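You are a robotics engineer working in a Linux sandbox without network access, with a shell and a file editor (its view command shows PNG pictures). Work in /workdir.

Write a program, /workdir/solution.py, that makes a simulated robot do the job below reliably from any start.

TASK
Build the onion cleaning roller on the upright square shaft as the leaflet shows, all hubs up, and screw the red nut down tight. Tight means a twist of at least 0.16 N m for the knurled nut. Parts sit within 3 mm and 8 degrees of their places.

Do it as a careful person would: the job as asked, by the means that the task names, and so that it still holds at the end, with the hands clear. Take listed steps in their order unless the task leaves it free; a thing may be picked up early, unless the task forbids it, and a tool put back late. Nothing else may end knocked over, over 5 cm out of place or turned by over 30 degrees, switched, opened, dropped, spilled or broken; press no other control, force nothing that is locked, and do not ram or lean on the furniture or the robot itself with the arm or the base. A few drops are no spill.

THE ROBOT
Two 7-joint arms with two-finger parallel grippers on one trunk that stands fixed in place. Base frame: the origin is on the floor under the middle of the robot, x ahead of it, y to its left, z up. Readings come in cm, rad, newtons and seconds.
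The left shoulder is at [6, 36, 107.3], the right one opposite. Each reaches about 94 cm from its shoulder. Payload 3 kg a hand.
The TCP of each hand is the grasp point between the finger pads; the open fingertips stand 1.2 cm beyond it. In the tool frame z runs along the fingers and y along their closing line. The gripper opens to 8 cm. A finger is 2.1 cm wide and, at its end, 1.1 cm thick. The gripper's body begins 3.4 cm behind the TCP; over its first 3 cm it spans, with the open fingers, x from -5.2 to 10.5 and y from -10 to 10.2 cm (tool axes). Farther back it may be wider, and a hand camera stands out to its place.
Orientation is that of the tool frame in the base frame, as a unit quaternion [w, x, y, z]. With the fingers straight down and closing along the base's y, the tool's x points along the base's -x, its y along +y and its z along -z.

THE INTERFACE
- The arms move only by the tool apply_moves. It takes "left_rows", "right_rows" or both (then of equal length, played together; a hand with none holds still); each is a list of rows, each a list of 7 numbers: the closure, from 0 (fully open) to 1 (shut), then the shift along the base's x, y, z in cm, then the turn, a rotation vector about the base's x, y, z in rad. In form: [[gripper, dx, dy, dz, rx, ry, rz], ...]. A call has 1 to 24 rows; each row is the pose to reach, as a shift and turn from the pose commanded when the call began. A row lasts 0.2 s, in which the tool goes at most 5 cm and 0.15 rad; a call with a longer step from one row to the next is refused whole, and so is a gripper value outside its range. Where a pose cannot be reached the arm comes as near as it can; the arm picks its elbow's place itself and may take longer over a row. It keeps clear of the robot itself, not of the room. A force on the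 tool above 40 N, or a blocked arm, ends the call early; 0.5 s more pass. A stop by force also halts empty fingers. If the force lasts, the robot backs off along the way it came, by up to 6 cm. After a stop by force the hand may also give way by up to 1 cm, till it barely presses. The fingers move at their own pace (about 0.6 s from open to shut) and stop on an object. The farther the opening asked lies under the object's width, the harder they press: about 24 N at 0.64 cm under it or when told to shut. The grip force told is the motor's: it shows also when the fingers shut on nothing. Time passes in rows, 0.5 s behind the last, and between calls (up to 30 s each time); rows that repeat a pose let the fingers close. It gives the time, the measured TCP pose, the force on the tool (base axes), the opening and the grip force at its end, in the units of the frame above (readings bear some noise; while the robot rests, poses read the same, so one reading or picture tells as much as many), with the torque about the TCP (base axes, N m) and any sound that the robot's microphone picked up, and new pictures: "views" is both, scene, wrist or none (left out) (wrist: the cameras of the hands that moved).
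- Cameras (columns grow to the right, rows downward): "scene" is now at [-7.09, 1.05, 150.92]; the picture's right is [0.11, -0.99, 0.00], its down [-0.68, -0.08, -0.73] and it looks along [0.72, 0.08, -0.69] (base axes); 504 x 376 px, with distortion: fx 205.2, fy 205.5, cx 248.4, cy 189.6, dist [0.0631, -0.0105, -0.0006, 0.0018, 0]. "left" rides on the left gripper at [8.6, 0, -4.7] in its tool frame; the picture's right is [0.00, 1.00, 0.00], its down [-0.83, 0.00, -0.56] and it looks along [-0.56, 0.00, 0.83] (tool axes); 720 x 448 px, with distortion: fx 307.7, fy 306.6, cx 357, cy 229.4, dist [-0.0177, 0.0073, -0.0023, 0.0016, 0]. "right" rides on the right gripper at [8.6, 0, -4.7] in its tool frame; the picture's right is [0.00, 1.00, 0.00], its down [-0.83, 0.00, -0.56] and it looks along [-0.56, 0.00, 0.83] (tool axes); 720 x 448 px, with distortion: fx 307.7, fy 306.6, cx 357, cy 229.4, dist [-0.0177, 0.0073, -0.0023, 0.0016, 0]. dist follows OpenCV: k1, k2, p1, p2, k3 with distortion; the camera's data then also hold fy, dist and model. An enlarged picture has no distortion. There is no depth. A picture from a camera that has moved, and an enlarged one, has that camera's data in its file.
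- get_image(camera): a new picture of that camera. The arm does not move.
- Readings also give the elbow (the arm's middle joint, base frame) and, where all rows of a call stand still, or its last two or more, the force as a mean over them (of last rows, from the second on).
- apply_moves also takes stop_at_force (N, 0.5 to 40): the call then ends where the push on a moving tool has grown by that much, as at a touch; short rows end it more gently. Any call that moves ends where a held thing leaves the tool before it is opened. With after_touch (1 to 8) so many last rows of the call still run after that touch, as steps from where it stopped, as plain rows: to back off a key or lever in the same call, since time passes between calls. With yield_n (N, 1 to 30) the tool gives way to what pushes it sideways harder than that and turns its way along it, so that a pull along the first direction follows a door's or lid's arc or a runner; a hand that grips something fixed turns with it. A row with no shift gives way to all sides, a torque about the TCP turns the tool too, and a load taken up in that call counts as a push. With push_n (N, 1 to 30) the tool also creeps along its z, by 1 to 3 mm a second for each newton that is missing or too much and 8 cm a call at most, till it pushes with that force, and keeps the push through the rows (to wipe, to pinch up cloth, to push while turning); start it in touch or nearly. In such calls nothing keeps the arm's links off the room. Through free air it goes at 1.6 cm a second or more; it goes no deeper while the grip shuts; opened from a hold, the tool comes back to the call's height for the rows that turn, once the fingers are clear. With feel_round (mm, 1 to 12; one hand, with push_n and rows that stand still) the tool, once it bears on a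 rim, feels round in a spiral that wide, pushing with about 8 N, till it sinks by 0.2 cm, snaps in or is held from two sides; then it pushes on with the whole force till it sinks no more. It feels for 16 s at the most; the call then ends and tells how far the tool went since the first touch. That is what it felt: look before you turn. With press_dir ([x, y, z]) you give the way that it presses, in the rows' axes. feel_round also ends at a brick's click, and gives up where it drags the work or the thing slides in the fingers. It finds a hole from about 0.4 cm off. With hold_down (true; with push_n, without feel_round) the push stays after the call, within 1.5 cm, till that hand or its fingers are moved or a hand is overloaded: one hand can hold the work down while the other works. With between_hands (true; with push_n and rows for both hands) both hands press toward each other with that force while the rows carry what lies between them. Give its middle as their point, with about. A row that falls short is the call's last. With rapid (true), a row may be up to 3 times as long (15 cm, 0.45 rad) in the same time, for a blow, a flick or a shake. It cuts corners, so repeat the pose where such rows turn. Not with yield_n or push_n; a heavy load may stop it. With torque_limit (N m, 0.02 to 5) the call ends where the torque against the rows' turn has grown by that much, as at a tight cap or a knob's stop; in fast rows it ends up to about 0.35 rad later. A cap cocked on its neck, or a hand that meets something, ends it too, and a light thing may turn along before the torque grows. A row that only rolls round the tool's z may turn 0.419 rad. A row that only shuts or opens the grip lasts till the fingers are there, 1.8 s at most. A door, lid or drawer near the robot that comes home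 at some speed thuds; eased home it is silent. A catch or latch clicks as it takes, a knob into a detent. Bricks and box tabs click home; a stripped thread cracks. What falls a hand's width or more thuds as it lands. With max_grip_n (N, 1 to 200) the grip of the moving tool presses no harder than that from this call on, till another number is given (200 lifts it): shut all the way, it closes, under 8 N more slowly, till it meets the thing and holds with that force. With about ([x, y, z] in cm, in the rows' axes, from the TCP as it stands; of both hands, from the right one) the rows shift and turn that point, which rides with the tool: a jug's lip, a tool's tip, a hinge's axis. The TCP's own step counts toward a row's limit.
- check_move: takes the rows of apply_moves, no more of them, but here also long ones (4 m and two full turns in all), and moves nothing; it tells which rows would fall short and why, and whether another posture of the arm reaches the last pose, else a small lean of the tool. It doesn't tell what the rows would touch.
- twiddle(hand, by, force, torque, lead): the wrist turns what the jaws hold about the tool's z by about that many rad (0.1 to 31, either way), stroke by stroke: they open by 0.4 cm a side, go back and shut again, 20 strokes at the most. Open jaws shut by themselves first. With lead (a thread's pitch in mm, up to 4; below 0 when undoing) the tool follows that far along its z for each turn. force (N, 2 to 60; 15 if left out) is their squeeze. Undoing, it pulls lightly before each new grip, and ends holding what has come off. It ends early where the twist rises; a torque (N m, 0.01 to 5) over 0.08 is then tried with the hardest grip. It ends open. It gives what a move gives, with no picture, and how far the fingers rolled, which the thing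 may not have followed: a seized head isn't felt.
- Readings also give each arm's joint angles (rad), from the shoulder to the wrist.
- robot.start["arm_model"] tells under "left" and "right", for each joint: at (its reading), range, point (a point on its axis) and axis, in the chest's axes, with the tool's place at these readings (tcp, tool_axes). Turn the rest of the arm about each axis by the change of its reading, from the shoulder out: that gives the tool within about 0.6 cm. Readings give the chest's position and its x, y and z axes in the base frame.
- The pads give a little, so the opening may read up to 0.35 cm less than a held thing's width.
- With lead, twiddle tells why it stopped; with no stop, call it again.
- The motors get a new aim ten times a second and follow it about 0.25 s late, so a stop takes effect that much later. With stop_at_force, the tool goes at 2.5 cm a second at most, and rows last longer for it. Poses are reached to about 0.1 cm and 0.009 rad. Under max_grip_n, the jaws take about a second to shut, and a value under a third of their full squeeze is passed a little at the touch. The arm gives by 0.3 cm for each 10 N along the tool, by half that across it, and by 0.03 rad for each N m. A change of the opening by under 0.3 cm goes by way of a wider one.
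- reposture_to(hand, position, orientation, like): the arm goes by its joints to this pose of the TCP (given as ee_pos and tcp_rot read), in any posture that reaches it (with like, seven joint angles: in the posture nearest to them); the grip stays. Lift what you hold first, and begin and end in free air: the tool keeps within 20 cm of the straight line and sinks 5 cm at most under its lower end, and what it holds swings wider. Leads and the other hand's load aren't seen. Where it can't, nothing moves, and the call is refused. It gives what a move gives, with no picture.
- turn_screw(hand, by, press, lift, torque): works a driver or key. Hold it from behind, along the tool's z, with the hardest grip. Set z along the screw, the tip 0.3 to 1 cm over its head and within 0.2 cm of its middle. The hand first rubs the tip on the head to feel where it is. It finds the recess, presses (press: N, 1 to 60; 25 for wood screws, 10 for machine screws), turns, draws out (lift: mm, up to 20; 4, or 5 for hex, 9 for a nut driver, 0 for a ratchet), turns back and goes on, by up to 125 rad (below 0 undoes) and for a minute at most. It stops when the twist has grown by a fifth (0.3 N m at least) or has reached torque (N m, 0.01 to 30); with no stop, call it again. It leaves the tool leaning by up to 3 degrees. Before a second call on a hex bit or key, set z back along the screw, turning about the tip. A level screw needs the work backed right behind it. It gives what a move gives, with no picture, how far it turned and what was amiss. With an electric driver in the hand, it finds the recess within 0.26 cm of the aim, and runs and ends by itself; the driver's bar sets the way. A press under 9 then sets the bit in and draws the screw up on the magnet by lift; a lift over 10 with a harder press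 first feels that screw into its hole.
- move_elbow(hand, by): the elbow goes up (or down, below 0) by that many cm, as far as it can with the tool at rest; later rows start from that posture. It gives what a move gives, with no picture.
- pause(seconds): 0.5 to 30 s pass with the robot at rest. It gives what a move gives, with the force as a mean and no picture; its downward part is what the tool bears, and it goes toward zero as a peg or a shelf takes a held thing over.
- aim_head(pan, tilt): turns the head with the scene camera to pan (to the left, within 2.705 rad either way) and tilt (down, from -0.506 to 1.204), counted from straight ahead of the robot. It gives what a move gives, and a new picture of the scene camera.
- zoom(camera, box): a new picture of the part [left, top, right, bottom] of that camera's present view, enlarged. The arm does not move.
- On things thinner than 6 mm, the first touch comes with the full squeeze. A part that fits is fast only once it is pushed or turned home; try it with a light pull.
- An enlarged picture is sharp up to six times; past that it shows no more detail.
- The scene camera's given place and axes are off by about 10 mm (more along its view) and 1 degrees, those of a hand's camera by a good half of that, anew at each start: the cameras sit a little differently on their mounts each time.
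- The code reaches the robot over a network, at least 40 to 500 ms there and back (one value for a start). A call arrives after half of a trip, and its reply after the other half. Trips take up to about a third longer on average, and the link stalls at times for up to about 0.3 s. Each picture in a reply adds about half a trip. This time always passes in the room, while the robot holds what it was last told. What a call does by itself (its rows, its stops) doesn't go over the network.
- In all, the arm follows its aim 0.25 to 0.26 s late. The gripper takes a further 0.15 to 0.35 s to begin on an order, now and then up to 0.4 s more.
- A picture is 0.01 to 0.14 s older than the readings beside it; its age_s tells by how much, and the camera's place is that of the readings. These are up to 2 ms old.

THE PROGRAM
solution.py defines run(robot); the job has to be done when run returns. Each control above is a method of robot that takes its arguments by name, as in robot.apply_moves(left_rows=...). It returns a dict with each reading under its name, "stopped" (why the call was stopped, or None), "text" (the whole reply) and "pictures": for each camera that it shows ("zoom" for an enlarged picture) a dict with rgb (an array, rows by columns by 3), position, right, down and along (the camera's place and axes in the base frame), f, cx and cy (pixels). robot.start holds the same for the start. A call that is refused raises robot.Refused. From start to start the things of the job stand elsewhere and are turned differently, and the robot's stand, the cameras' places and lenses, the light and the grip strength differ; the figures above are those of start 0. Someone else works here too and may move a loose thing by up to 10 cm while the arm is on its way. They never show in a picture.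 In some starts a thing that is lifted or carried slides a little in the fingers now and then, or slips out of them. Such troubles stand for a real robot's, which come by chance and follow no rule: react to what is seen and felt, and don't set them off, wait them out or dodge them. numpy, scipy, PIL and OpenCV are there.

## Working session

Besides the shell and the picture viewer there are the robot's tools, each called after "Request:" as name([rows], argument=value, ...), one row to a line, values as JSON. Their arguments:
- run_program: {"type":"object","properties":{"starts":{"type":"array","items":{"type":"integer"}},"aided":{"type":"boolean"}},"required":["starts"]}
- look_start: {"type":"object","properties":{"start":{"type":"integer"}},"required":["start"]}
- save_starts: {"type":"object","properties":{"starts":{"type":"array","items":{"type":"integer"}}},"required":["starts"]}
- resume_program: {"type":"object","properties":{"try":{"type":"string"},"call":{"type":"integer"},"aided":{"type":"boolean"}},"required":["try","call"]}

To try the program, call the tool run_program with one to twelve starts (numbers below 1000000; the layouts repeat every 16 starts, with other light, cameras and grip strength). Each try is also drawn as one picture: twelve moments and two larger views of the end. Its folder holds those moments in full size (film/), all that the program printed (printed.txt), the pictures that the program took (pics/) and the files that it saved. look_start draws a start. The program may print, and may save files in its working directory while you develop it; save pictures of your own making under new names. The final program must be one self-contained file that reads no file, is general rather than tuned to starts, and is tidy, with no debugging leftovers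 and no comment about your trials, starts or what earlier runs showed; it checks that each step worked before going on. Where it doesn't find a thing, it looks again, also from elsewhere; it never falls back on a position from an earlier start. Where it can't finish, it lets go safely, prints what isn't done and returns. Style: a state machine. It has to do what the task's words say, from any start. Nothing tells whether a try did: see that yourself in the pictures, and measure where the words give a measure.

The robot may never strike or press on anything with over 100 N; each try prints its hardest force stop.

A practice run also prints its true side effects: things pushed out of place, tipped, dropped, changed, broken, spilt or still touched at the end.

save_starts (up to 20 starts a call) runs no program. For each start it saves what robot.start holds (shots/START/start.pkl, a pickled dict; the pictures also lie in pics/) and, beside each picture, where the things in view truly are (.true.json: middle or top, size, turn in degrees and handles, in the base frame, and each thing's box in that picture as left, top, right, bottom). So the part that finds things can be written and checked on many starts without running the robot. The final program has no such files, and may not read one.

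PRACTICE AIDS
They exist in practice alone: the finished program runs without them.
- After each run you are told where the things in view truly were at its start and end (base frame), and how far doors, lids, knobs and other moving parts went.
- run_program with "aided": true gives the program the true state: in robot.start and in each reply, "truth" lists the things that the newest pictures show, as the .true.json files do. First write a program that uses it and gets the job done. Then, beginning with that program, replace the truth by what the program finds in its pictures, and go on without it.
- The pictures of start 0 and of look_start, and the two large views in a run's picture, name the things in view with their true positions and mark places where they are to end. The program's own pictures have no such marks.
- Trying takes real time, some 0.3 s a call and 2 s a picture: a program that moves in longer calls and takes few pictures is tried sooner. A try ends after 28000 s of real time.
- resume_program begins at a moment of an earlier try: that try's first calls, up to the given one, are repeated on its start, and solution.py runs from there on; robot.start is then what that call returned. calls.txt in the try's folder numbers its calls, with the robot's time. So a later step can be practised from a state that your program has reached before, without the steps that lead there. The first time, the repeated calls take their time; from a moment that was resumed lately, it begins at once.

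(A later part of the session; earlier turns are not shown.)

```bash
cd /workdir && sed -n 1,420p solution.py
```

```text
"""Builds the onion cleaning roller on its shaft and screws the knurled nut down.

The hand cameras are calibrated on the four screws of the shaft's base plate. Each part is
then found, gripped from above, measured in the fingers, threaded on the shaft and let go to
slide home. Lengths are in cm, angles in rad, all in the robot's base frame.
"""
from collections import Counter
from contextlib import suppress
from copy import copy
from dataclasses import dataclass
from enum import Enum, auto
from itertools import islice

import cv2
import numpy as np
from scipy.optimize import least_squares
from scipy.spatial.transform import Rotation


# ----------------------------------------------------------------------------- the kit

@dataclass(frozen=True)
class Kind:
    """A kind of part; heights count from its underside."""
    name: str
    colour: str
    radius: float
    height: float
    grip_radius: float
    shoulder: float     # the fingertips stay above this height
    waist: float        # the height of the outline that is seen from above
    face: float         # the radius at which its top face shows its colour
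    square: bool        # whether its bore is square


BEARING = Kind("ball bearing", "red", 2.1, 1.2, 2.1, 0.0, 1.2, 1.5, False)
FLANGE = Kind("end flange", "dark", 2.9, 1.3, 1.5, 0.33, 0.3, 1.3, True)
BLUE = Kind("blue star", "blue", 4.1, 1.8, 1.6, 0.8, 0.9, 1.3, True)
YELLOW = Kind("yellow star", "yellow", 4.1, 1.8, 1.6, 0.8, 0.9, 1.3, True)
SPACER = Kind("white spacer", "pale", 1.5, 1.1, 1.5, 0.0, 1.0, 1.3, False)
PULLEY = Kind("drive pulley", "yellow", 2.6, 1.6, 2.6, 0.0, 1.1, 1.9, True)
NUT = Kind("knurled nut", "red", 1.6, 1.6, 1.6, 0.3, 1.1, 1.0, False)
STARS = (BLUE, YELLOW)
STEPS = (BEARING, FLANGE, BLUE, SPACER, YELLOW, SPACER, BLUE, SPACER, YELLOW, SPACER, BLUE,
         FLANGE, BEARING, SPACER, PULLEY, NUT)

# The base plate and its shaft; heights count from the table.
PLATE_HALF, PLATE_TOP = 5.4, 1.0
SCREW_HALF, SCREW_TOP = 4.2, 1.25
SEAT, SQUARE_TOP, STUD_TOP = 2.4, 22.9, 24.9
THREAD_PITCH_MM, TWIST, SQUEEZE = 1.25, 0.23, 25
WORK_AREA = (20.0, 34.0)    # how far from the table's middle a part may reach, in depth and sideways
CORNERS = np.array([[1, 1, 0], [-1, 1, 0], [-1, -1, 0], [1, -1, 0]], float)

# The leaflet's board, and its drawings as (across, up the board, +1 yellow or -1 blue).
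BOARD_WIDTH, BOARD_LENGTH, BOARD_LEAN = 42.0, 30.4, np.radians(30)
DRAWINGS = ((-16.2, 4.5, 1), (14.0, 4.0, 1), (12.1, 4.0, -1), (15.9, 4.0, -1), (-16.3, 8.5, 1),
            (-8.1, 10.7, -1), (-8.1, 8.4, 1), (-0.2, 8.4, -1), (-16.2, 17.4, 1), (-16.2, 14.9, -1),
            (-8.2, 15.3, 1), (-0.1, 17.4, -1), (-0.1, 15.0, 1), (7.9, 15.3, -1), (15.9, 17.4, 1),
            (15.9, 14.9, -1), (7.9, 24.0, -1), (15.9, 21.7, -1))

# The gripper, in its tool frame.
FINGERTIP, FINGER_HALF, PALM, OPENING = 1.2, 1.05, 3.4, 8.0
CAMERA_PLACE = np.array([8.58, 0.0, -4.66])
CAMERA_AXES = np.array([[0, 1, 0], [-0.8267, 0, -0.5626], [-0.5626, 0, 0.8267]]).T
MOUNT_PLAY = np.array([2.5, 2.5, 3.5, 0.05, 0.05, 0.05])    # the most that a camera may be off its place
DOWN = np.diag([-1.0, 1.0, -1.0])
UP = np.array([0.0, 0.0, 1.0])
HANDS = ("left", "right")
PLAIN_POSTURE = [0.0, -0.2, 0.0, 2.1, 0.0, 1.3, 0.0]


# ----------------------------------------------------------------------------- geometry

def turn(vector):
    """Rotation matrices of rotation vectors."""
    vector = np.asarray(vector, float)
    flat = Rotation.from_rotvec(vector.reshape(-1, 3)).as_matrix()
    return flat.reshape(vector.shape[:-1] + (3, 3))


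def turn_z(angle):
    return turn(np.multiply.outer(angle, UP))


def rotation_vector(matrix):
    flat = Rotation.from_matrix(matrix.reshape(-1, 3, 3)).as_rotvec()
    return flat.reshape(matrix.shape[:-2] + (3,))


def wrap(angle, period=2 * np.pi):
    return (angle + period / 2) % period - period / 2


def tool_axes(pose):
    """Tool axes of poses (x, y, z, yaw, roll, lean); a positive lean raises the camera."""
    angles = np.asarray(pose, float)[..., 3:]
    flat = Rotation.from_euler("ZXY", angles.reshape(-1, 3)).as_matrix() @ DOWN
    return flat.reshape(angles.shape[:-1] + (3, 3))


def leaning(yaws, leans):
    """Tool axes with these yaws and leans, and no roll."""
    return turn_z(yaws) @ turn(np.outer(leans, [0, 1, 0])) @ DOWN


def pose_of(position, axes, yaw):
    """Poses of these places and tool axes, wound to lie within half a turn of a yaw."""
    angles = Rotation.from_matrix(axes @ DOWN).as_euler("ZXY")
    angles[..., 0] = yaw + wrap(angles[..., 0] - yaw)
    return np.concatenate([position, angles], -1)


def raised(pose, by):
    return pose + np.r_[0, 0, by, 0, 0, 0]


def apart(poses, others):
    """How far poses lie apart, with a turn counted as the arc that it sweeps at 8 cm."""
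    return np.linalg.norm((poses - others) * [1, 1, 1, 8, 8, 8], axis=-1)


def level_grid(centre, half, step):
    """Points of a level square, rows along x and columns along y."""
    ticks = np.arange(-round(half / step), round(half / step) + 1) * step
    x, y = np.meshgrid(ticks, ticks, indexing="ij")
    return np.asarray(centre, float) + np.stack([x, y, 0 * x], -1)


def ramp(value, low, high):
    return np.clip((value - low) / (high - low), 0, 1).astype(np.float32)


def ring_mean(image, inner, outer, step):
    """The mean of a map over a ring round each of its points."""
    reach = int(outer / step) + 1
    radius = np.hypot(*np.mgrid[-reach:reach + 1, -reach:reach + 1]) * step
    kernel = ramp(radius, inner - step / 2, inner + step / 2) * ramp(radius, outer + step / 2,
                                                                     outer - step / 2)
    return cv2.filter2D(image, -1, kernel / kernel.sum(), borderType=cv2.BORDER_CONSTANT)


def sectors(image, radius, step):
    """What a map holds at a radius from each of its points, in twelve directions."""
    angles = np.arange(12) * np.pi / 6
    shifts = np.c_[np.cos(angles), np.sin(angles)] * radius / step
    return np.array([cv2.warpAffine(image, np.c_[np.eye(2), shift], image.shape[1::-1]) for shift in shifts])


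def peak(score):
    return np.unravel_index(np.argmax(score), score.shape)


# ----------------------------------------------------------------------------- pictures

class View:
    """A picture with its camera; mount is the camera's shift and turn from its given place."""

    def __init__(self, picture, mount=np.zeros(6)):
        self.picture = picture
        self.log = np.log(np.asarray(picture["rgb"], np.float32) + 10)
        axes = np.array([picture["right"], picture["down"], picture["along"]], float).T
        self.given_axes = Rotation.from_matrix(axes).as_matrix()
        self.given_place = np.array(picture["position"], float)
        self.focal = np.array([picture["f"], picture.get("fy", picture["f"])], float)
        self.middle = np.array([picture["cx"], picture["cy"]], float)
        self.size = np.array(self.log.shape[1::-1])
        self.remount(mount)

    def remount(self, mount):
        self.place = self.given_place + self.given_axes @ mount[:3]
        self.axes = self.given_axes @ turn(mount[3:])

    def tool(self):
        """The TCP and the tool's axes of the hand that took the picture."""
        axes = Rotation.from_matrix(self.given_axes @ CAMERA_AXES.T).as_matrix()
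        return self.given_place - axes @ CAMERA_PLACE, axes

    def fingers(self, opening):
        """The pixels that the hand's own fingers cover."""
        tcp, axes = self.tool()
        mask = np.zeros(self.log.shape[:2], np.uint8)
        profile = ((-0.05, 1.3), (1.3, 1.3), (3.0, -3.0), (0.1, -3.0))
        for side in (-1, 1):
            corners = np.array([(x, side * (opening / 2 + y), z) for x in (-1.1, 1.1) for y, z in profile])
            pixels = self.project(tcp + corners @ axes.T).astype(np.int32)
            cv2.fillConvexPoly(mask, cv2.convexHull(pixels), 1)
        return mask > 0

    def project(self, points):
        local = (points - self.place) @ self.axes
        flat = np.clip(local[..., :2] / np.maximum(local[..., 2:], 1e-3), -1.7, 1.7)
        if self.picture.get("dist") is not None:
            k1, k2, p1, p2, k3 = self.picture["dist"]
            x, y = flat[..., 0], flat[..., 1]
            r = x * x + y * y
            gain = 1 + r * (k1 + r * (k2 + r * k3))
            flat = np.stack([x * gain + 2 * p1 * x * y + p2 * (r + 2 * x * x),
                             y * gain + p1 * (r + 2 * y * y) + 2 * p2 * x * y], -1)
        return flat * self.focal + self.middle

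    def shows(self, points):
        pixel = self.project(points)
        return np.all((pixel >= 1) & (pixel <= self.size - 2), -1)

    def sample(self, points, image=None):
        """The picture's log colours, or a map of the same size, at a 2-D array of points."""
        pixel = self.project(points).astype(np.float32)
        return cv2.remap(self.log if image is None else image, pixel, None, cv2.INTER_LINEAR)

    def tint(self, window):
        """Log colours against the median of their surroundings."""
        rgb = np.ascontiguousarray(self.picture["rgb"], np.uint8)
        return self.log - np.log(cv2.medianBlur(rgb, window | 1).astype(np.float32) + 10)


def tealness(tint):
    red, green, blue = np.moveaxis(tint, -1, 0)
    return ramp(green - red, 0.12, 0.24) * ramp(np.abs(blue - green - 0.05), 0.3, 0.18)


def yellowness(tint):
    return (tint[..., 0] + tint[..., 1]) / 2 - tint[..., 2]


def find_plate(views):
    """The rough middle of the teal base plate's top, or None."""
    step, best, found = 0.5, 0.6, None
    maps = [tealness(view.tint(view.size[0] // 5)) for view in views]
    for height in np.arange(56.0, 96.0, 2.0):
        grid = level_grid([55, 0, height], 75, step)
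        score = 0
        for view, teal in zip(views, maps):
            flat = view.sample(grid, teal)
            score = score + np.maximum(ring_mean(flat, 3.2, 5.2, step) - ring_mean(flat, 8, 10, step)
                                       - ring_mean(flat, 0, 2.3, step) / 2 - 0.3, 0)
        if score.max() > best:
            best, found = score.max(), grid[peak(score)]
    return found


def find_screws(view, middle):
    """Pixels of three or four of the base plate's screws, each with its direction from the middle."""
    step = 0.035
    grid = level_grid(middle, 9.5, step)
    flat, shown = view.sample(grid), view.shows(grid)
    radius = np.linalg.norm(grid - middle, axis=-1)
    zones = shown & (radius > 8), shown & (np.abs(radius - 4.1) < 0.9)
    if min(zone.sum() for zone in zones) < 2000:
        return []
    green, grey = cv2.GaussianBlur(flat[..., 1] - flat[..., 0], (0, 0), 2), flat.mean(-1)
    table, plate = (np.median(green[zone]) for zone in zones)
    teal = ramp((green - table) / max(plate - table, 0.05), 0.25, 0.45) * shown
    socket = ring_mean(grey, 0.3, 0.46, step) - ring_mean(grey, 0, 0.22, step)
    socket *= cv2.dilate(np.uint8(ring_mean(teal, 0.65, 0.95, step) > 0.75), np.ones((9, 9)))
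    spots = []
    while socket.max() > 0.15 and len(spots) < 4:
        offset = np.linalg.norm(grid - grid[peak(socket)], axis=-1)
        weight = np.maximum(socket - 0.7 * socket.max(), 0) * (offset < 0.4)
        spots.append(np.einsum("ij,ijk->k", weight, grid) / weight.sum())
        socket *= offset > 6
    if len(spots) < 3:
        return []
    diagonal = max(((one, other) for one in spots for other in spots),
                   key=lambda pair: np.linalg.norm(pair[0] - pair[1]))
    arms = spots - np.mean(diagonal, 0)
    if np.abs(np.linalg.norm(arms, axis=1) / (SCREW_HALF * np.sqrt(2)) - 1).max() > 0.18:
        return []
    away = middle - view.place
    along, beside, _ = (arms @ turn_z(np.arctan2(away[1], away[0]))).T
    clear = (along < 0) | (np.abs(beside) > 1.9)    # not half hidden by the shaft
    return [(np.arctan2(arms[index, 1], arms[index, 0]), view.project(spots[index]))
            for index in np.flatnonzero(clear)]


def calibrate(sightings, middle):
    """Fits a camera's mount to its (view, screws) of the plate.

    Returns the mount, the middle of the screws, the plate's yaw and the misfit in pixels.
    """
    yaw = wrap(sightings[0][1][0][0] - np.pi / 4, np.pi / 2)

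    def misfit(guess):
        errors = []
        for view, screws in sightings:
            view.remount(guess[:6])
            index = [round((angle - yaw - np.pi / 4) / (np.pi / 2)) % 4 for angle, _ in screws]
            points = guess[6:9] + (CORNERS[index] * SCREW_HALF) @ turn_z(guess[9]).T
            error = view.project(points) - [pixel for _, pixel in screws]
            errors.extend((error - 0.8 * error.mean(0)).ravel())    # the arm's own error is common
        return np.r_[errors, guess[:6] / MOUNT_PLAY * 0.8]

    first = least_squares(misfit, np.r_[np.zeros(6), middle, yaw])
    fit = least_squares(misfit, first.x, loss="cauchy", f_scale=0.4)
    return fit.x[:6], fit.x[6:9], fit.x[9], np.median(np.abs(fit.fun[:-6]))


def board_points(board, across, up):
    """Points on the leaflet's board; board is the middle of its foot and the yaw it leans to."""
    back = np.array([np.cos(board[3]), np.sin(board[3]), 0])
    slope = back * np.sin(BOARD_LEAN) + UP * np.cos(BOARD_LEAN)
    return board[:3] + np.multiply.outer(across, np.cross(back, UP)) + np.multiply.outer(up, slope)


def find_board(views, foot, near=None):
    """Where the leaflet stands, by the blue and yellow of its drawings; near is an earlier guess."""
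    maps = [np.clip(cv2.GaussianBlur(yellowness(view.tint(41)), (0, 0), 1.5), -0.2, 0.2) / 0.2
            for view in views]
    if near is None:
        step, grid, yaws = 0.5, level_grid(foot, 70, 0.5), np.radians(np.arange(0, 360, 1.5))
    else:
        step, grid = 0.25, level_grid(np.r_[near[:2], foot[2]], 30, 0.25)
        yaws = near[3] + np.radians(np.arange(-6, 6.1, 0.75))
    layers = {}
    for _, up, _ in DRAWINGS:
        points = grid + UP * up * np.cos(BOARD_LEAN)
        layers[up] = (sum(view.sample(points, tint) for view, tint in zip(views, maps))
                      / np.maximum(sum(view.shows(points) for view in views), 2)).astype(np.float32)
    best, found = 0.2 * len(DRAWINGS), near
    for yaw in yaws:
        score = 0
        for across, up, sign in DRAWINGS:
            shift = board_points(np.r_[0, 0, 0, yaw], across, up) / step
            warp = np.array([[1, 0, -shift[1]], [0, 1, -shift[0]]])
            score = score + sign * cv2.warpAffine(layers[up], warp, grid.shape[:2])
        if score.max() > best:
            best, found = score.max(), np.r_[grid[peak(score)], yaw]
    return found


# ----------------------------------------------------------------------------- finding parts

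@dataclass(eq=False)
class Part:
    """A loose part; place is the middle of its lower face. Its axes are known once it is measured."""
    kind: Kind
    place: np.ndarray
    score: float = 0.0
    axes: np.ndarray = None

    @property
    def axis(self):
        return UP if self.axes is None else self.axes[:, 2]

    @property
    def hub_down(self):
        return self.axis[2] < 0

    @property
    def tilt(self):
        """The turn by which it lies off the level."""
        return turn(np.cross(UP, self.axis) * np.sign(self.axis[2]))

    def lies_like(self, other):
        return np.linalg.norm(self.place - other.place) < 0.8 and self.axis @ other.axis > np.cos(0.1)


def colour_maps(tint):
    """How much each point has each colour of the kit, from its log colours against the table's."""
    bright, yellow = tint.mean(-1), yellowness(tint)
    red = tint[..., 0] - tint[..., 1]
    plain = ramp(np.abs(yellow), 0.3, 0.15) * ramp(np.abs(red), 0.22, 0.12)
    return {
        "blue": ramp(-yellow, 0.25, 0.5),
        "yellow": ramp(yellow, 0.3, 0.55) * ramp(red / np.maximum(yellow, 0.1), 0.9, 0.6),
        "red": ramp(red, 0.15, 0.35) * ramp(red / np.maximum(yellow, 0.1), 0.7, 1.1),
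        "dark": ramp(-bright, 0.3, 0.55) * ramp(np.abs(yellow), 0.4, 0.25) * ramp(red, 0.3, 0.2),
        "pale": plain * ramp(bright, -0.55, -0.35),
    }


def table_colour(view, centre):
    """The table's log colour round a point, or the picture's own where that is out of view."""
    points = level_grid(centre, 13, 0.5)
    colours = view.sample(points)[view.shows(points) & (np.abs(points - centre).max(-1) > 6.2)]
    if len(colours) < 40:
        colours = view.log[::4, ::4].reshape(-1, 3)
    return np.median(colours[colours.mean(1) >= np.percentile(colours.mean(1), 40)], 0)


def part_scores(tint, shown, step):
    """For each kind, a map of how well a part with its middle at each point fits the colours."""
    bright = tint.mean(-1)
    dim = np.where(shown, -bright, np.median(-bright[shown]) if shown.any() else 0)
    shade = cv2.medianBlur(np.uint8(np.clip(dim, 0, 0.35) * 500), int(13 / step) | 1) / np.float32(500)
    maps = {name: value * shown for name, value in colour_maps(tint + shade[..., None]).items()}

    def mean(name, inner, outer):
        return ring_mean(maps[name], inner, outer, step)

    def alone(radius):
        return ramp(mean("pale", radius + 0.7, radius + 1.4), 0.3, 0.6)

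    def star(colour):
        arms = mean(colour, 2.9, 3.7)
        return ((mean(colour, 1.1, 2.3) - mean(colour, 4.6, 5.4) - mean(colour, 0, 0.4) / 8)
                * ramp(arms, 0.12, 0.25) * ramp(arms, 0.95, 0.8) * alone(4.1))

    inside, on, outside = (sectors(bright, radius, step) for radius in (0.6, 1.25, 2.0))
    white_ring = np.sort(on - (inside + outside) / 2, 0)[1:7].mean(0)
    rim = sectors(tint, 3.35, step) - sectors(tint, 2.45, step)
    grey_disc = (cv2.blur(np.sort(np.abs(rim).max(-1), 0)[1:5].mean(0), (3, 3))
                 * ramp(np.median(rim.mean(-1), 0), 0.1, 0.25)
                 * ramp(ring_mean(colour_maps(tint - 0.18)["dark"] * shown, 1.2, 2.7, step), 0.6, 0.9))
    return {
        BLUE: star("blue"),
        YELLOW: star("yellow"),
        PULLEY: (mean("yellow", 1.2, 2.4) - 2.5 * mean("yellow", 3.1, 3.9)) * alone(2.6),
        FLANGE: np.maximum((mean("dark", 0, 3.0) - mean("dark", 3.3, 4.0)) * alone(2.9), 2.8 * grey_disc),
        NUT: (mean("red", 0.55, 1.3) - 2 * mean("red", 1.9, 2.6)) * alone(1.6),
        BEARING: 1.2 * (mean("red", 1.35, 1.7) - 1.5 * mean("red", 0, 1.0)
                        - mean("red", 2.3, 3.0)) * alone(2.1),
        SPACER: (white_ring / (np.abs(white_ring) + 0.06) * alone(1.5)
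                 * ramp(mean("pale", 1.05, 1.45), 0.6, 0.9)),
    }


def find_parts(view, room, centre, half, opening):
    """The loose parts that a picture shows on the table within half of centre."""
    step = 0.15
```

```bash
cd /workdir && sed -n 420,900p solution.py
```

```text
    step = 0.15
    grid = level_grid(np.r_[centre[:2], room.table + 1.2], half + 6, step)
    tint = view.sample(grid) - table_colour(view, room.inward(centre, 5))
    shown = (view.shows(grid) & ~room.hidden(view.place, grid)
             & (view.sample(grid, np.uint8(view.fingers(opening))) == 0))
    found = []
    for kind, score in part_scores(tint, shown, step).items():
        while score.max() > 0.62:
            spot = grid[peak(score)]
            place = spot + (spot - view.place) * (1.2 - kind.waist) / (view.place[2] - spot[2])
            if np.abs(place - centre)[:2].max() < half:
                found.append(Part(kind, np.r_[place[:2], room.table], score.max()))
            score = score * (np.linalg.norm(grid - spot, axis=-1) > 1.6 * kind.radius)
    return distinct(found)


def distinct(parts, older=()):
    """The best of each group of sightings that would overlap; older ones give way to all others."""
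    kept = []
    for part in [*sorted(parts, key=lambda part: -part.score), *older]:
        if all(np.linalg.norm(part.place - other.place) > 0.6 * (part.kind.radius + other.kind.radius)
               for other in kept):
            kept.append(part)
    return kept


def colour_share(view, room, kind, place):
    """How much of the near side of its top face has the part's colour, were it at this place."""
    toward = view.place - place
    angles = np.arctan2(toward[1], toward[0]) + np.linspace(-1.6, 1.6, 21)
    ring = place + np.c_[kind.face * np.cos(angles), kind.face * np.sin(angles), kind.height + 0 * angles]
    tint = view.sample(ring[None]) - table_colour(view, room.foot)
    return colour_maps(tint)[kind.colour].mean()


# ----------------------------------------------------------------------------- measuring parts

STAR_ARM = np.array([(0.92, -1.76), (1.68, -2.15), (2.61, -2.40), (3.46, -2.27), (3.65, -2.07),
                     (3.61, -1.85), (2.77, -1.60), (2.22, -1.30), (1.80, -0.91)])


def edge(corners, height, face, hole=False, spacing=0.22):
    """Rows of point, tangent, face normal and wall normal along an anticlockwise level outline."""
    rows = []
    for start, end in zip(corners[:-1], corners[1:]):
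        length = np.linalg.norm(end - start)
        along = (end - start) / length
        wall = np.zeros(2) if hole else np.array([along[1], -along[0]])
        count = max(1, round(length / spacing))
        for share in (np.arange(count) + 0.5) / count:
            rows.append([np.r_[start + share * (end - start), height], np.r_[along, 0],
                         face * UP, np.r_[wall, 0]])
    return rows


def circle(radius, height, face, hole=False):
    angles = np.linspace(0, 2 * np.pi, 41)
    return edge(radius * np.c_[np.cos(angles), np.sin(angles)], height, face, hole, spacing=9)


def square_hole(height):
    corners = CORNERS[[0, 1, 2, 3, 0], :2] * 0.765
    return edge(corners, height, 1, True, 0.11) + edge(corners, 0, -1, True, 0.11)


def star_edges():
    rows = square_hole(1.8) + circle(1.575, 1.8, 1)
    for angle in np.arange(8) * np.pi / 4:
        arm = STAR_ARM @ turn_z(angle)[:2, :2].T
        rows += edge(arm, 0.8, 1, spacing=0.5) + edge(arm, 0, -1, spacing=0.5)
    return rows


OUTLINES = {kind: np.array(rows, np.float32) for kind, rows in {
    BEARING: (circle(2.02, 1.2, 1) + circle(2.04, 0, -1) + circle(1.75, 1.2, 1, True)
              + circle(1.26, 1.2, 1, True) + circle(1.04, 1.2, 1, True)),
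    FLANGE: square_hole(1.3) + circle(1.5, 1.3, 1) + circle(2.88, 0.33, 1) + circle(2.87, 0, -1),
    BLUE: star_edges(),
    YELLOW: star_edges(),
    SPACER: circle(1.46, 1.1, 1) + circle(1.45, 0, -1) + circle(1.04, 1.1, 1, True),
    PULLEY: square_hole(1.6) + circle(2.56, 1.6, 1) + circle(2.55, 0, -1),
    NUT: circle(1.49, 1.6, 1) + circle(1.48, 0.5, -1) + circle(0.42, 1.6, 1, True),
}.items()}


def edge_map(view, blur, hidden):
    """The picture's edge tensor at a blur in pixels, scaled to steps of log colour."""
    smooth = cv2.GaussianBlur(view.log, (0, 0), blur)
    scale = np.hypot(blur, 1.2) * 2.5 / 8
    across, down = (cv2.Sobel(smooth, -1, *order) * scale for order in ((1, 0), (0, 1)))
    tensor = np.stack([(across * across - down * down).mean(-1), (2 * across * down).mean(-1)], -1)
    return (tensor * (~hidden)[..., None]).astype(np.float32)


def edge_scores(view, tensor, kind, places, axes):
    """How well the outline lies on the picture's edges, for many poses of a part."""
    eye = np.einsum("nji,nj->ni", axes, view.place - places).astype(np.float32)
    point, tangent, face, wall = np.moveaxis(OUTLINES[kind], 1, 0)
    visible = np.zeros((len(places), len(point)), bool)
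    for normal in (face, wall):
        visible |= eye @ normal.T > np.sum(point * normal, -1) + 0.1
    to_world = np.swapaxes(axes, 1, 2)
    pixel = view.project(point @ to_world + places[:, None])
    along = view.project((point + 0.02 * tangent) @ to_world + places[:, None]) - pixel
    along /= np.linalg.norm(along, axis=-1, keepdims=True) + 1e-9
    value = cv2.remap(tensor, pixel.astype(np.float32), None, cv2.INTER_LINEAR)
    step = np.sqrt(np.maximum(value[..., 0] * (along[..., 1] ** 2 - along[..., 0] ** 2)
                              - value[..., 1] * 2 * along[..., 0] * along[..., 1], 0))
    return np.sum(step / (step + 0.12) * visible, 1) / np.maximum(visible.sum(1), 1)


def fit_part(view, kind, place, axes, spread, frame=np.eye(3), hidden=None):
    """Finds a part's pose near a guess by laying its outline on the picture's edges.

    spread bounds the shifts along the frame's axes, the tilts about its x and y and the spin
    about the part's own axis. Returns the middle of its underside, its axes and the score.
    """
    random = np.random.default_rng(0)
    spread = np.asarray(spread, float) * np.r_[np.ones(5), kind.square]
    hidden = np.zeros(view.log.shape[:2], bool) if hidden is None else hidden
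    pixels_per_cm = view.focal[0] / np.linalg.norm(view.place - place)
    middle = place + axes[:, 2] * kind.height / 2

    def poses(guesses):
        turned = turn(guesses[:, 3:5] @ frame[:, :2].T) @ axes @ turn_z(guesses[:, 5])
        return middle + guesses[:, :3] @ frame.T - turned[:, :, 2] * kind.height / 2, turned

    guesses = random.uniform(-1, 1, (4000, 6)) * spread
    for blur in (0.1, 0.08, 0.06, 0.045, 0.035, 0.028, 0.022, 0.018, 0.015, 0.015, 0.015, 0.015):
        tensor = edge_map(view, max(blur * pixels_per_cm, 0.7), hidden)
        scores = edge_scores(view, tensor, kind, *poses(guesses))
        best = guesses[np.argsort(-scores)[:40]]
        pick = random.integers(0, 40, (3, 500))
        jitter = random.normal(0, blur, (500, 6)) * [0.5, 0.5, 0.5, 0.25, 0.25, 0.3]
        stride = (best[pick[1]] - best[pick[2]]) * random.uniform(0, 0.7, (500, 1))
        guesses = np.r_[best, best[pick[0] // 2] + stride + jitter]
        guesses[:, :5] = np.clip(guesses[:, :5], -spread[:5], spread[:5])
        guesses[:, 5] *= kind.square
    places, turned = poses(best[:1])
    return places[0], turned[0], scores.max()


def measure_loose(view, room, part, hidden):
    """Measures a loose part: flat and hub up or, after a fall, propped on something or hub down.

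    Tells whether its outline was found.
    """
    kind, spot, fits = part.kind, room.floor_under(part.place), []
    crowded = room.clutter_distance(spot + UP / 2, part) < kind.radius
    for axes in (np.eye(3), DOWN) if kind in (FLANGE, *STARS) else (np.eye(3),):
        flipped = kind.height * (axes is DOWN)
        for lift, play, tilt in ((0.0, 0.9, 0.0), (0.6, 1.2, 0.4)):
            place, turned, score = fit_part(view, kind, spot + UP * (lift + flipped), axes,
                                            (play, play, lift, tilt, tilt, np.pi / 4), hidden=hidden)
            doubt = 0.04 * lift + 0.11 * (axes is DOWN)     # the rarer lays have to fit clearly better
            fits.append((score - doubt, score, place + flipped * turned[:, 2], turned))
            _, score, part.place, part.axes = max(fits, key=lambda fit: fit[0])
            if score > 0.52 and (lift or not crowded):
                return True
    return False


# ----------------------------------------------------------------------------- the room and the arms

def box_distance(points, half):
    """Distance from points, given in a box's own frame, to the box."""
    beyond = np.abs(points) - half
    return np.linalg.norm(np.maximum(beyond, 0), axis=-1) + np.minimum(beyond.max(-1), 0)


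def post_distance(points, foot, radius, height):
    """Distance from points to an upright cylinder."""
    local = points - foot
    return box_distance(np.stack([np.hypot(local[..., 0], local[..., 1]), local[..., 2]], -1),
                        np.array([radius, height]))


class Room:
    """What is known of the table: the shaft with its stack, the leaflet and the loose parts."""

    def __init__(self, foot, board):
        self.foot = foot
        self.yaw = board[3]
        self.board = board
        self.stack = SEAT
        self.stack_radius = 2.9
        self.parts = []

    @property
    def table(self):
        return self.foot[2]

    @property
    def axes(self):
        """The table's axes: those of the base plate, with the first pointing at the leaflet."""
        return turn_z(self.board[3] + wrap(self.yaw - self.board[3], np.pi / 2))

    @property
    def back(self):
        """The level direction from the table's front to its back."""
        return self.axes[:, 0]

    @property
    def middle(self):
        return self.foot + 8 * self.back

    def inward(self, point, by):
        """A point moved toward the table's middle."""
        offset = self.middle - point
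        return point + offset * by / max(np.linalg.norm(offset), by)

    def on_shaft(self, height):
        return self.foot + UP * height

    def floor_under(self, place):
        """The point under a place: on the base plate, or else on the table."""
        on_plate = np.abs((place - self.foot) @ turn_z(self.yaw))[:2].max() < PLATE_HALF - 0.2
        return np.r_[place[:2], self.table + PLATE_TOP * on_plate]

    def board_frame(self):
        origin = board_points(self.board, 0.0, 0.0)
        across, up = (board_points(self.board, *unit) - origin for unit in np.eye(2))
        return origin + up * BOARD_LENGTH / 2, np.c_[across, up, np.cross(across, up)]

    def fixture_distance(self, points):
        """Distance from points to the shaft and what is on it."""
        return np.minimum(post_distance(points, self.foot, 1.0, STUD_TOP),
                          post_distance(points, self.foot, self.stack_radius, self.stack))

    def board_distance(self, points):
        """Distance from points to the leaflet, and to the wall taken to stand close behind it."""
        middle, axes = self.board_frame()
        half = np.array([BOARD_WIDTH / 2, BOARD_LENGTH / 2, 0.3])
        behind = (points - self.board[:3]) @ self.back
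        return np.minimum(box_distance((points - middle) @ axes + [0, 0, 0.3], half), 23 - behind)

    def clutter_distance(self, points, but=None):
        """Distance from points to the base plate and the loose parts."""
        distance = box_distance((points - self.foot) @ turn_z(self.yaw),
                                np.array([PLATE_HALF, PLATE_HALF, SCREW_TOP]))
        for part in self.parts:
            if part is not but:
                distance = np.minimum(distance, post_distance(points, part.place, part.kind.radius,
                                                              part.kind.height))
        return distance

    def room_round(self, places, part):
        """The room to spare round the part, were it to lie at these places."""
        points = np.c_[places[:, :2], np.full(len(places), self.table + 0.5)]
        return np.minimum(self.clutter_distance(points, part), self.board_distance(points)) - part.kind.radius

    def can_slide(self, part, shift):
        """Whether a shift takes the part to a free place, by no tighter way and no nearer an edge."""
        places = part.place + np.outer((0, 0.3, 0.65, 1), shift)
        spans = np.abs((places - self.middle) @ self.axes)[:, :2] + part.kind.radius
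        spare = self.room_round(places, part) - 0.5
        return (spare[-1] > 0 and spare.min() > min(spare[0] - 0.01, 0)
                and np.all(spans <= np.maximum(spans[0], WORK_AREA)))

    def hidden(self, eye, points):
        """Which points near the table lie on the base plate, or behind the leaflet or the stack."""
        covered = np.abs((points - self.foot) @ turn_z(self.yaw))[..., :2].max(-1) < 2.5
        middle, axes = self.board_frame()
        start, end = (eye - middle) @ axes, (points - middle) @ axes
        share = start[2] / np.where(start[2] == end[..., 2], 1e-9, start[2] - end[..., 2])
        crossing = start[:2] + share[..., None] * (end[..., :2] - start[:2])
        covered |= ((share > 0) & (share < 1.03)
                    & np.all(np.abs(crossing) < [BOARD_WIDTH / 2, BOARD_LENGTH / 2 + 0.5], -1))
        for height in np.arange(SEAT, min(STUD_TOP + 0.5, eye[2] - self.table - 1), 0.7):
            share = (self.table + height - eye[2]) / (points[..., 2:] - eye[2])
            crossing = eye + share * (points - eye) - self.foot
            radius = self.stack_radius + 0.3 if height < self.stack else 1.0
            covered |= np.hypot(crossing[..., 0], crossing[..., 1]) < radius
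        return covered


# Balls (x, y, z, radius) that cover the hand, in the tool frame.
HAND_BALLS = np.array(
    [(x, y, z, 3) for x in (-2.4, 2.4) for y in np.linspace(-7.1, 7.1, 6) for z in (-6.4, -9)]
    + [(0, y, z, r) for side in (-1, 1) for y, z, r in ((8.8 * side, -4.8, 1.4), (8 * side, -7.6, 3),
                                                        (6 * side, -12.5, 3.2))]
    + [(8.8, 0, -6.2, 2.1), (6.3, 0, -7.2, 1.2), (0, 0, -13, 5), (0, 0, -19.7, 5.6), (0, 0, -23.7, 6)], float)
# Balls (along the wrist's axis, along the forearm, radius) that cover the forearm, from the wrist.
FOREARM_BALLS = np.array([(0, 0, 6), (4, 0, 6), (8.5, 0, 6), (9.5, -5, 4.8), (9, -8, 4.8),
                          (8.5, -11, 4.8), (8, -14, 5), (5, -18, 5.6), (0, -22, 6.3), (0, -28, 6.3)], float)


def finger_balls(opening):
    """Balls that cover both fingers."""
    one = [(x, 0.55, z, 0.55) for x in (-0.6, 0, 0.6) for z in (0.65, -0.2)]
    one += [(0, 1.0, -1.3, 1.2), (0, 1.5, -2.6, 1.4)]
    return np.array([(x, side * (y + opening / 2), z, r) for x, y, z, r in one for side in (-1, 1)])


def part_balls(kind, place, axes):
    """Balls that cover a part with this pose."""
    angles = np.arange(8) * np.pi / 4
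    ring = np.c_[np.cos(angles), np.sin(angles), 0 * angles] * (kind.radius - 0.9)
    return np.c_[place + (ring + UP * kind.height / 2) @ axes.T, np.full(8, 1.0)]


class Arm:
    """One arm's kinematics, for many postures at a time."""

    def __init__(self, start, hand):
        model = start["arm_model"][hand]
        chest, origin = np.array(start["chest axes"]).T, np.array(start["chest position"])
        self.inward = 1.0 if hand == "right" else -1.0
        self.zero, self.limits = np.array(model["at"]), np.array(model["range"])
        self.points = np.array(model["point"]) @ chest.T + origin
        self.axes = np.array(model["axis"]) @ chest.T
        self.axes /= np.linalg.norm(self.axes, axis=1, keepdims=True)
        self.tcp = chest @ model["tcp"] + origin
        self.tool = Rotation.from_matrix(chest @ np.array(model["tool_axes"]).T).as_matrix()
        self.shoulder = self.points[1]

    def forward(self, joints):
        """The TCP, the tool's axes, and each joint's point and axis."""
        turns = turn(self.axes * (joints - self.zero)[..., None])
        rotation, shift = np.tile(np.eye(3), (len(joints), 1, 1)), np.zeros((len(joints), 3))
        points, axes = [], []
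        for index, (point, axis) in enumerate(zip(self.points, self.axes)):
            points.append(rotation @ point + shift)
            axes.append(rotation @ axis)
            rotation = rotation @ turns[:, index]
            shift = points[-1] - rotation @ point
        return rotation @ self.tcp + shift, rotation @ self.tool, np.stack(points, 1), np.stack(axes, 1)

    def toward(self, joints, poses):
        """The least joint motion toward poses, as the arm itself moves."""
        tcp, tool, points, axes = self.forward(joints)
        jacobian = np.concatenate([np.cross(axes, tcp[:, None] - points) / 100, axes], -1)
        error = np.c_[(poses[:, :3] - tcp) / 100,
                      rotation_vector(tool_axes(poses) @ np.swapaxes(tool, 1, 2))]
        normal = np.swapaxes(jacobian, 1, 2) @ jacobian + 1e-5 * np.eye(6)
        change = (jacobian @ np.linalg.solve(normal, error[..., None]))[..., 0]
        return joints + change / np.maximum(np.abs(change).max(1, keepdims=True) / 0.4, 1)

    def balls(self, joints, in_hand):
        """Centres and radii of the balls that cover the arm; in_hand come first."""
        tcp, tool, points, axes = self.forward(joints)
        hand = np.r_[in_hand, HAND_BALLS]
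        forearm = points[:, 4] - points[:, 3]
        along = axes[:, 4] * np.sign(np.sum(axes[:, 4] * forearm, -1, keepdims=True))
        centres = [tcp[:, None] + hand[:, :3] @ np.swapaxes(tool, 1, 2),
                   points[:, 4, None] + FOREARM_BALLS[:, :1] * self.inward * axes[:, 5, None]
                   + FOREARM_BALLS[:, 1:2] * along[:, None],
                   points[:, 3, None] + np.array([[-6], [0], [6]]) * axes[:, 3, None]]
        return np.concatenate(centres, 1), np.r_[hand[:, 3], FOREARM_BALLS[:, 2], 6.5, 6.5, 6.5]

    def slack(self, joints, poses):
        """How far the postures are from the joints' ends and from a stretched arm, in rad."""
        tcp = self.forward(joints)[0]
        ends = np.minimum(joints - self.limits[:, 0], self.limits[:, 1] - joints).min(1)
        reached = np.linalg.norm(tcp - poses[:, :3], axis=1) < 0.8
        return np.where(reached, np.minimum(ends - 0.12, joints[:, 3] - 0.62), -1.0)


# ----------------------------------------------------------------------------- planning

TRAVEL = STUD_TOP + 5.5     # the TCP's height over the table when it crosses the shaft
HOVER = 7.0                 # how far the hand stands off a part while it looks at it
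FINGER_GAP = 0.7            # between each open finger and the part
LEANS = (0.0, 0.15, 0.3, 0.45, 0.6, 0.75)
RIM_LEAN = 0.85             # the lean at which a hub-down part is taken up
TIP_LEAN, TIP_HEIGHT = -1.15, 8.5       # the lean and the TCP's height at which it is let go


def leg(start, end, stride, swing):
    """Evenly spaced poses from start, left out, to end, with steps of at most stride and swing."""
    change = end - start
    yaw, roll, lean = np.moveaxis(np.abs(change[..., 3:]), -1, 0)
    steps = max(np.linalg.norm(change[..., :3], axis=-1).max() / stride,
                np.hypot(yaw + lean, roll).max() / swing, 1)
    return [start + change * share for share in np.linspace(0, 1, int(np.ceil(steps)) + 1)[1:]]


def backed_off(poses, by):
    """Poses drawn back along the tool's own axis."""
    shift = tool_axes(poses)[..., 2] * by
    return poses - np.concatenate([shift, 0 * shift], -1)


def aloft(poses, height):
    """Poses lifted straight up to a height, where they lie under it."""
    lifted = np.array(poses, float)
    lifted[..., 2] = np.maximum(lifted[..., 2], height)
    return lifted


def grip_poses(part, yaws, leans):
    """Poses that hold a part by the fingertips, with their lowest corners just over its shoulder."""
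    tools, across = part.tilt @ leaning(yaws, leans), -0.9 * leans
    height = 0.2 + (FINGER_HALF - np.abs(across)) * np.abs(np.sin(leans))
    points = part.place + np.outer(height + (0 if part.hub_down else part.kind.shoulder), part.tilt[:, 2])
    tip = np.c_[across, 0 * across, FINGERTIP + 0 * across]
    return pose_of(points - np.einsum("nij,nj->ni", tools, tip), tools, yaws)


def rim_poses(part, yaws):
    """Poses that hold a hub-down part by its rim: a flange across its middle, a star by two arms."""
    x, y = part.axes[:2, :2] @ STAR_ARM[4]
    yaws = yaws - wrap(yaws - np.arctan2(y, x), np.pi / 4)
    poses = grip_poses(part, yaws, np.full(len(yaws), RIM_LEAN))
    poses[:, :2] += np.c_[np.cos(yaws), np.sin(yaws)] * (2.6 if part.kind in STARS else -0.3)
    return poses


def as_held(part, pose):
    """The part's place and upright axes in the tool frame, once the fingers have squared it up."""
    tool = tool_axes(pose)
    axes = tool.T @ (part.tilt if part.axes is None or part.hub_down else part.axes)
    return (part.place - pose[:3]) @ tool * [1, 0, 1], turn([axes[1, 2] / axes[2, 2], 0, 0]) @ axes


def drag_points(part, direction):
    """Where a fingertip may draw a part along: in its bore, or on a star's two foremost arms."""
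    points = [part.tilt[:, 2] * (part.kind.height - 0.4)]
    if part.kind in STARS and not part.hub_down:
        arms = turn_z(np.arange(8) * np.pi / 4) @ [2.95, -2.0, part.kind.shoulder - 0.2] @ part.axes.T
        points.extend(arms[np.argsort(arms @ direction)[-2:]])
    return part.place + points


def touch_poses(point, yaws, leans, sides):
    """Poses that set the edge of one open finger on a point."""
    tools = leaning(yaws, leans)
    tip = np.c_[0.15 - FINGER_HALF + 0 * sides, sides * (OPENING / 2 + 0.55), FINGERTIP + 0 * sides]
    return pose_of(point - np.einsum("nij,nj->ni", tools, tip), tools, yaws)


def viewpoints(points, yaws, tilts, aims, heights):
    """Poses whose camera, at heights over the points, sees them along aims in its own frame."""
    tools = turn(tilts) @ turn_z(yaws) @ DOWN
    rays = np.einsum("nij,nj->ni", tools @ CAMERA_AXES, aims)
    places = points + rays * (heights / np.minimum(rays[:, 2], -0.1))[:, None] - tools @ CAMERA_PLACE
    return pose_of(places, tools, yaws)


def information(poses, points):
    """What seeing the points from each pose tells of the camera's mount and of their own place."""
    tools = tool_axes(poses)
    axes = tools @ CAMERA_AXES
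    local = (points - (poses[:, :3] + tools @ CAMERA_PLACE)[:, None]) @ axes
    square = np.sum(local ** 2, -1)[..., None, None]
    across = (np.eye(3) - local[..., None] * local[..., None, :] / square) / np.sqrt(square)
    slopes = np.concatenate([across, np.cross(across, local[..., None, :]) / 10,
                             across @ np.swapaxes(axes, 1, 2)[:, None]], -1)
    return np.einsum("npij,npik->njk", slopes, slopes) / 3e-4 ** 2


def combinations(*choices):
    return tuple(grid.ravel() for grid in np.meshgrid(*choices))


class Rehearsal:
    """Plays many ways of one arm in thought, and drops those that are tight or out of reach."""

    def __init__(self, hand, room, idle, costs, board_gap):
        self.arm, self.room, self.idle, self.board_gap = hand.arm, room, idle, board_gap
        self.costs = np.array(costs, float)
        self.alive = np.arange(len(self.costs))
        self.joints = np.tile(hand.joints, (len(self.costs), 1))
        self.ways = [np.tile(hand.pose, (len(self.costs), 1))]
        self.least = np.full(len(self.costs), 1.5)
        self.floors = None

    def clearance(self, joints, in_hand, part, on_shaft):
        """The room to spare round each of the arm's balls; part is the one that it may touch."""
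        centres, radii = self.arm.balls(joints, in_hand)
        room, bulk = self.room, np.arange(len(radii)) >= len(in_hand)
        height = centres[..., 2] - room.table
        spare = np.where(bulk, height - 0.6, np.inf)
        spare = np.minimum(spare, room.board_distance(centres) - self.board_gap)
        spare = np.minimum(spare, np.linalg.norm(centres - self.idle, axis=-1) - 17)
        if not on_shaft:
            spare = np.minimum(spare, room.fixture_distance(centres) - 0.5)
        low = height - radii < 4
        spare[low] = np.minimum(spare[low], room.clutter_distance(centres[low], part) - 0.25)
        return spare - radii
```

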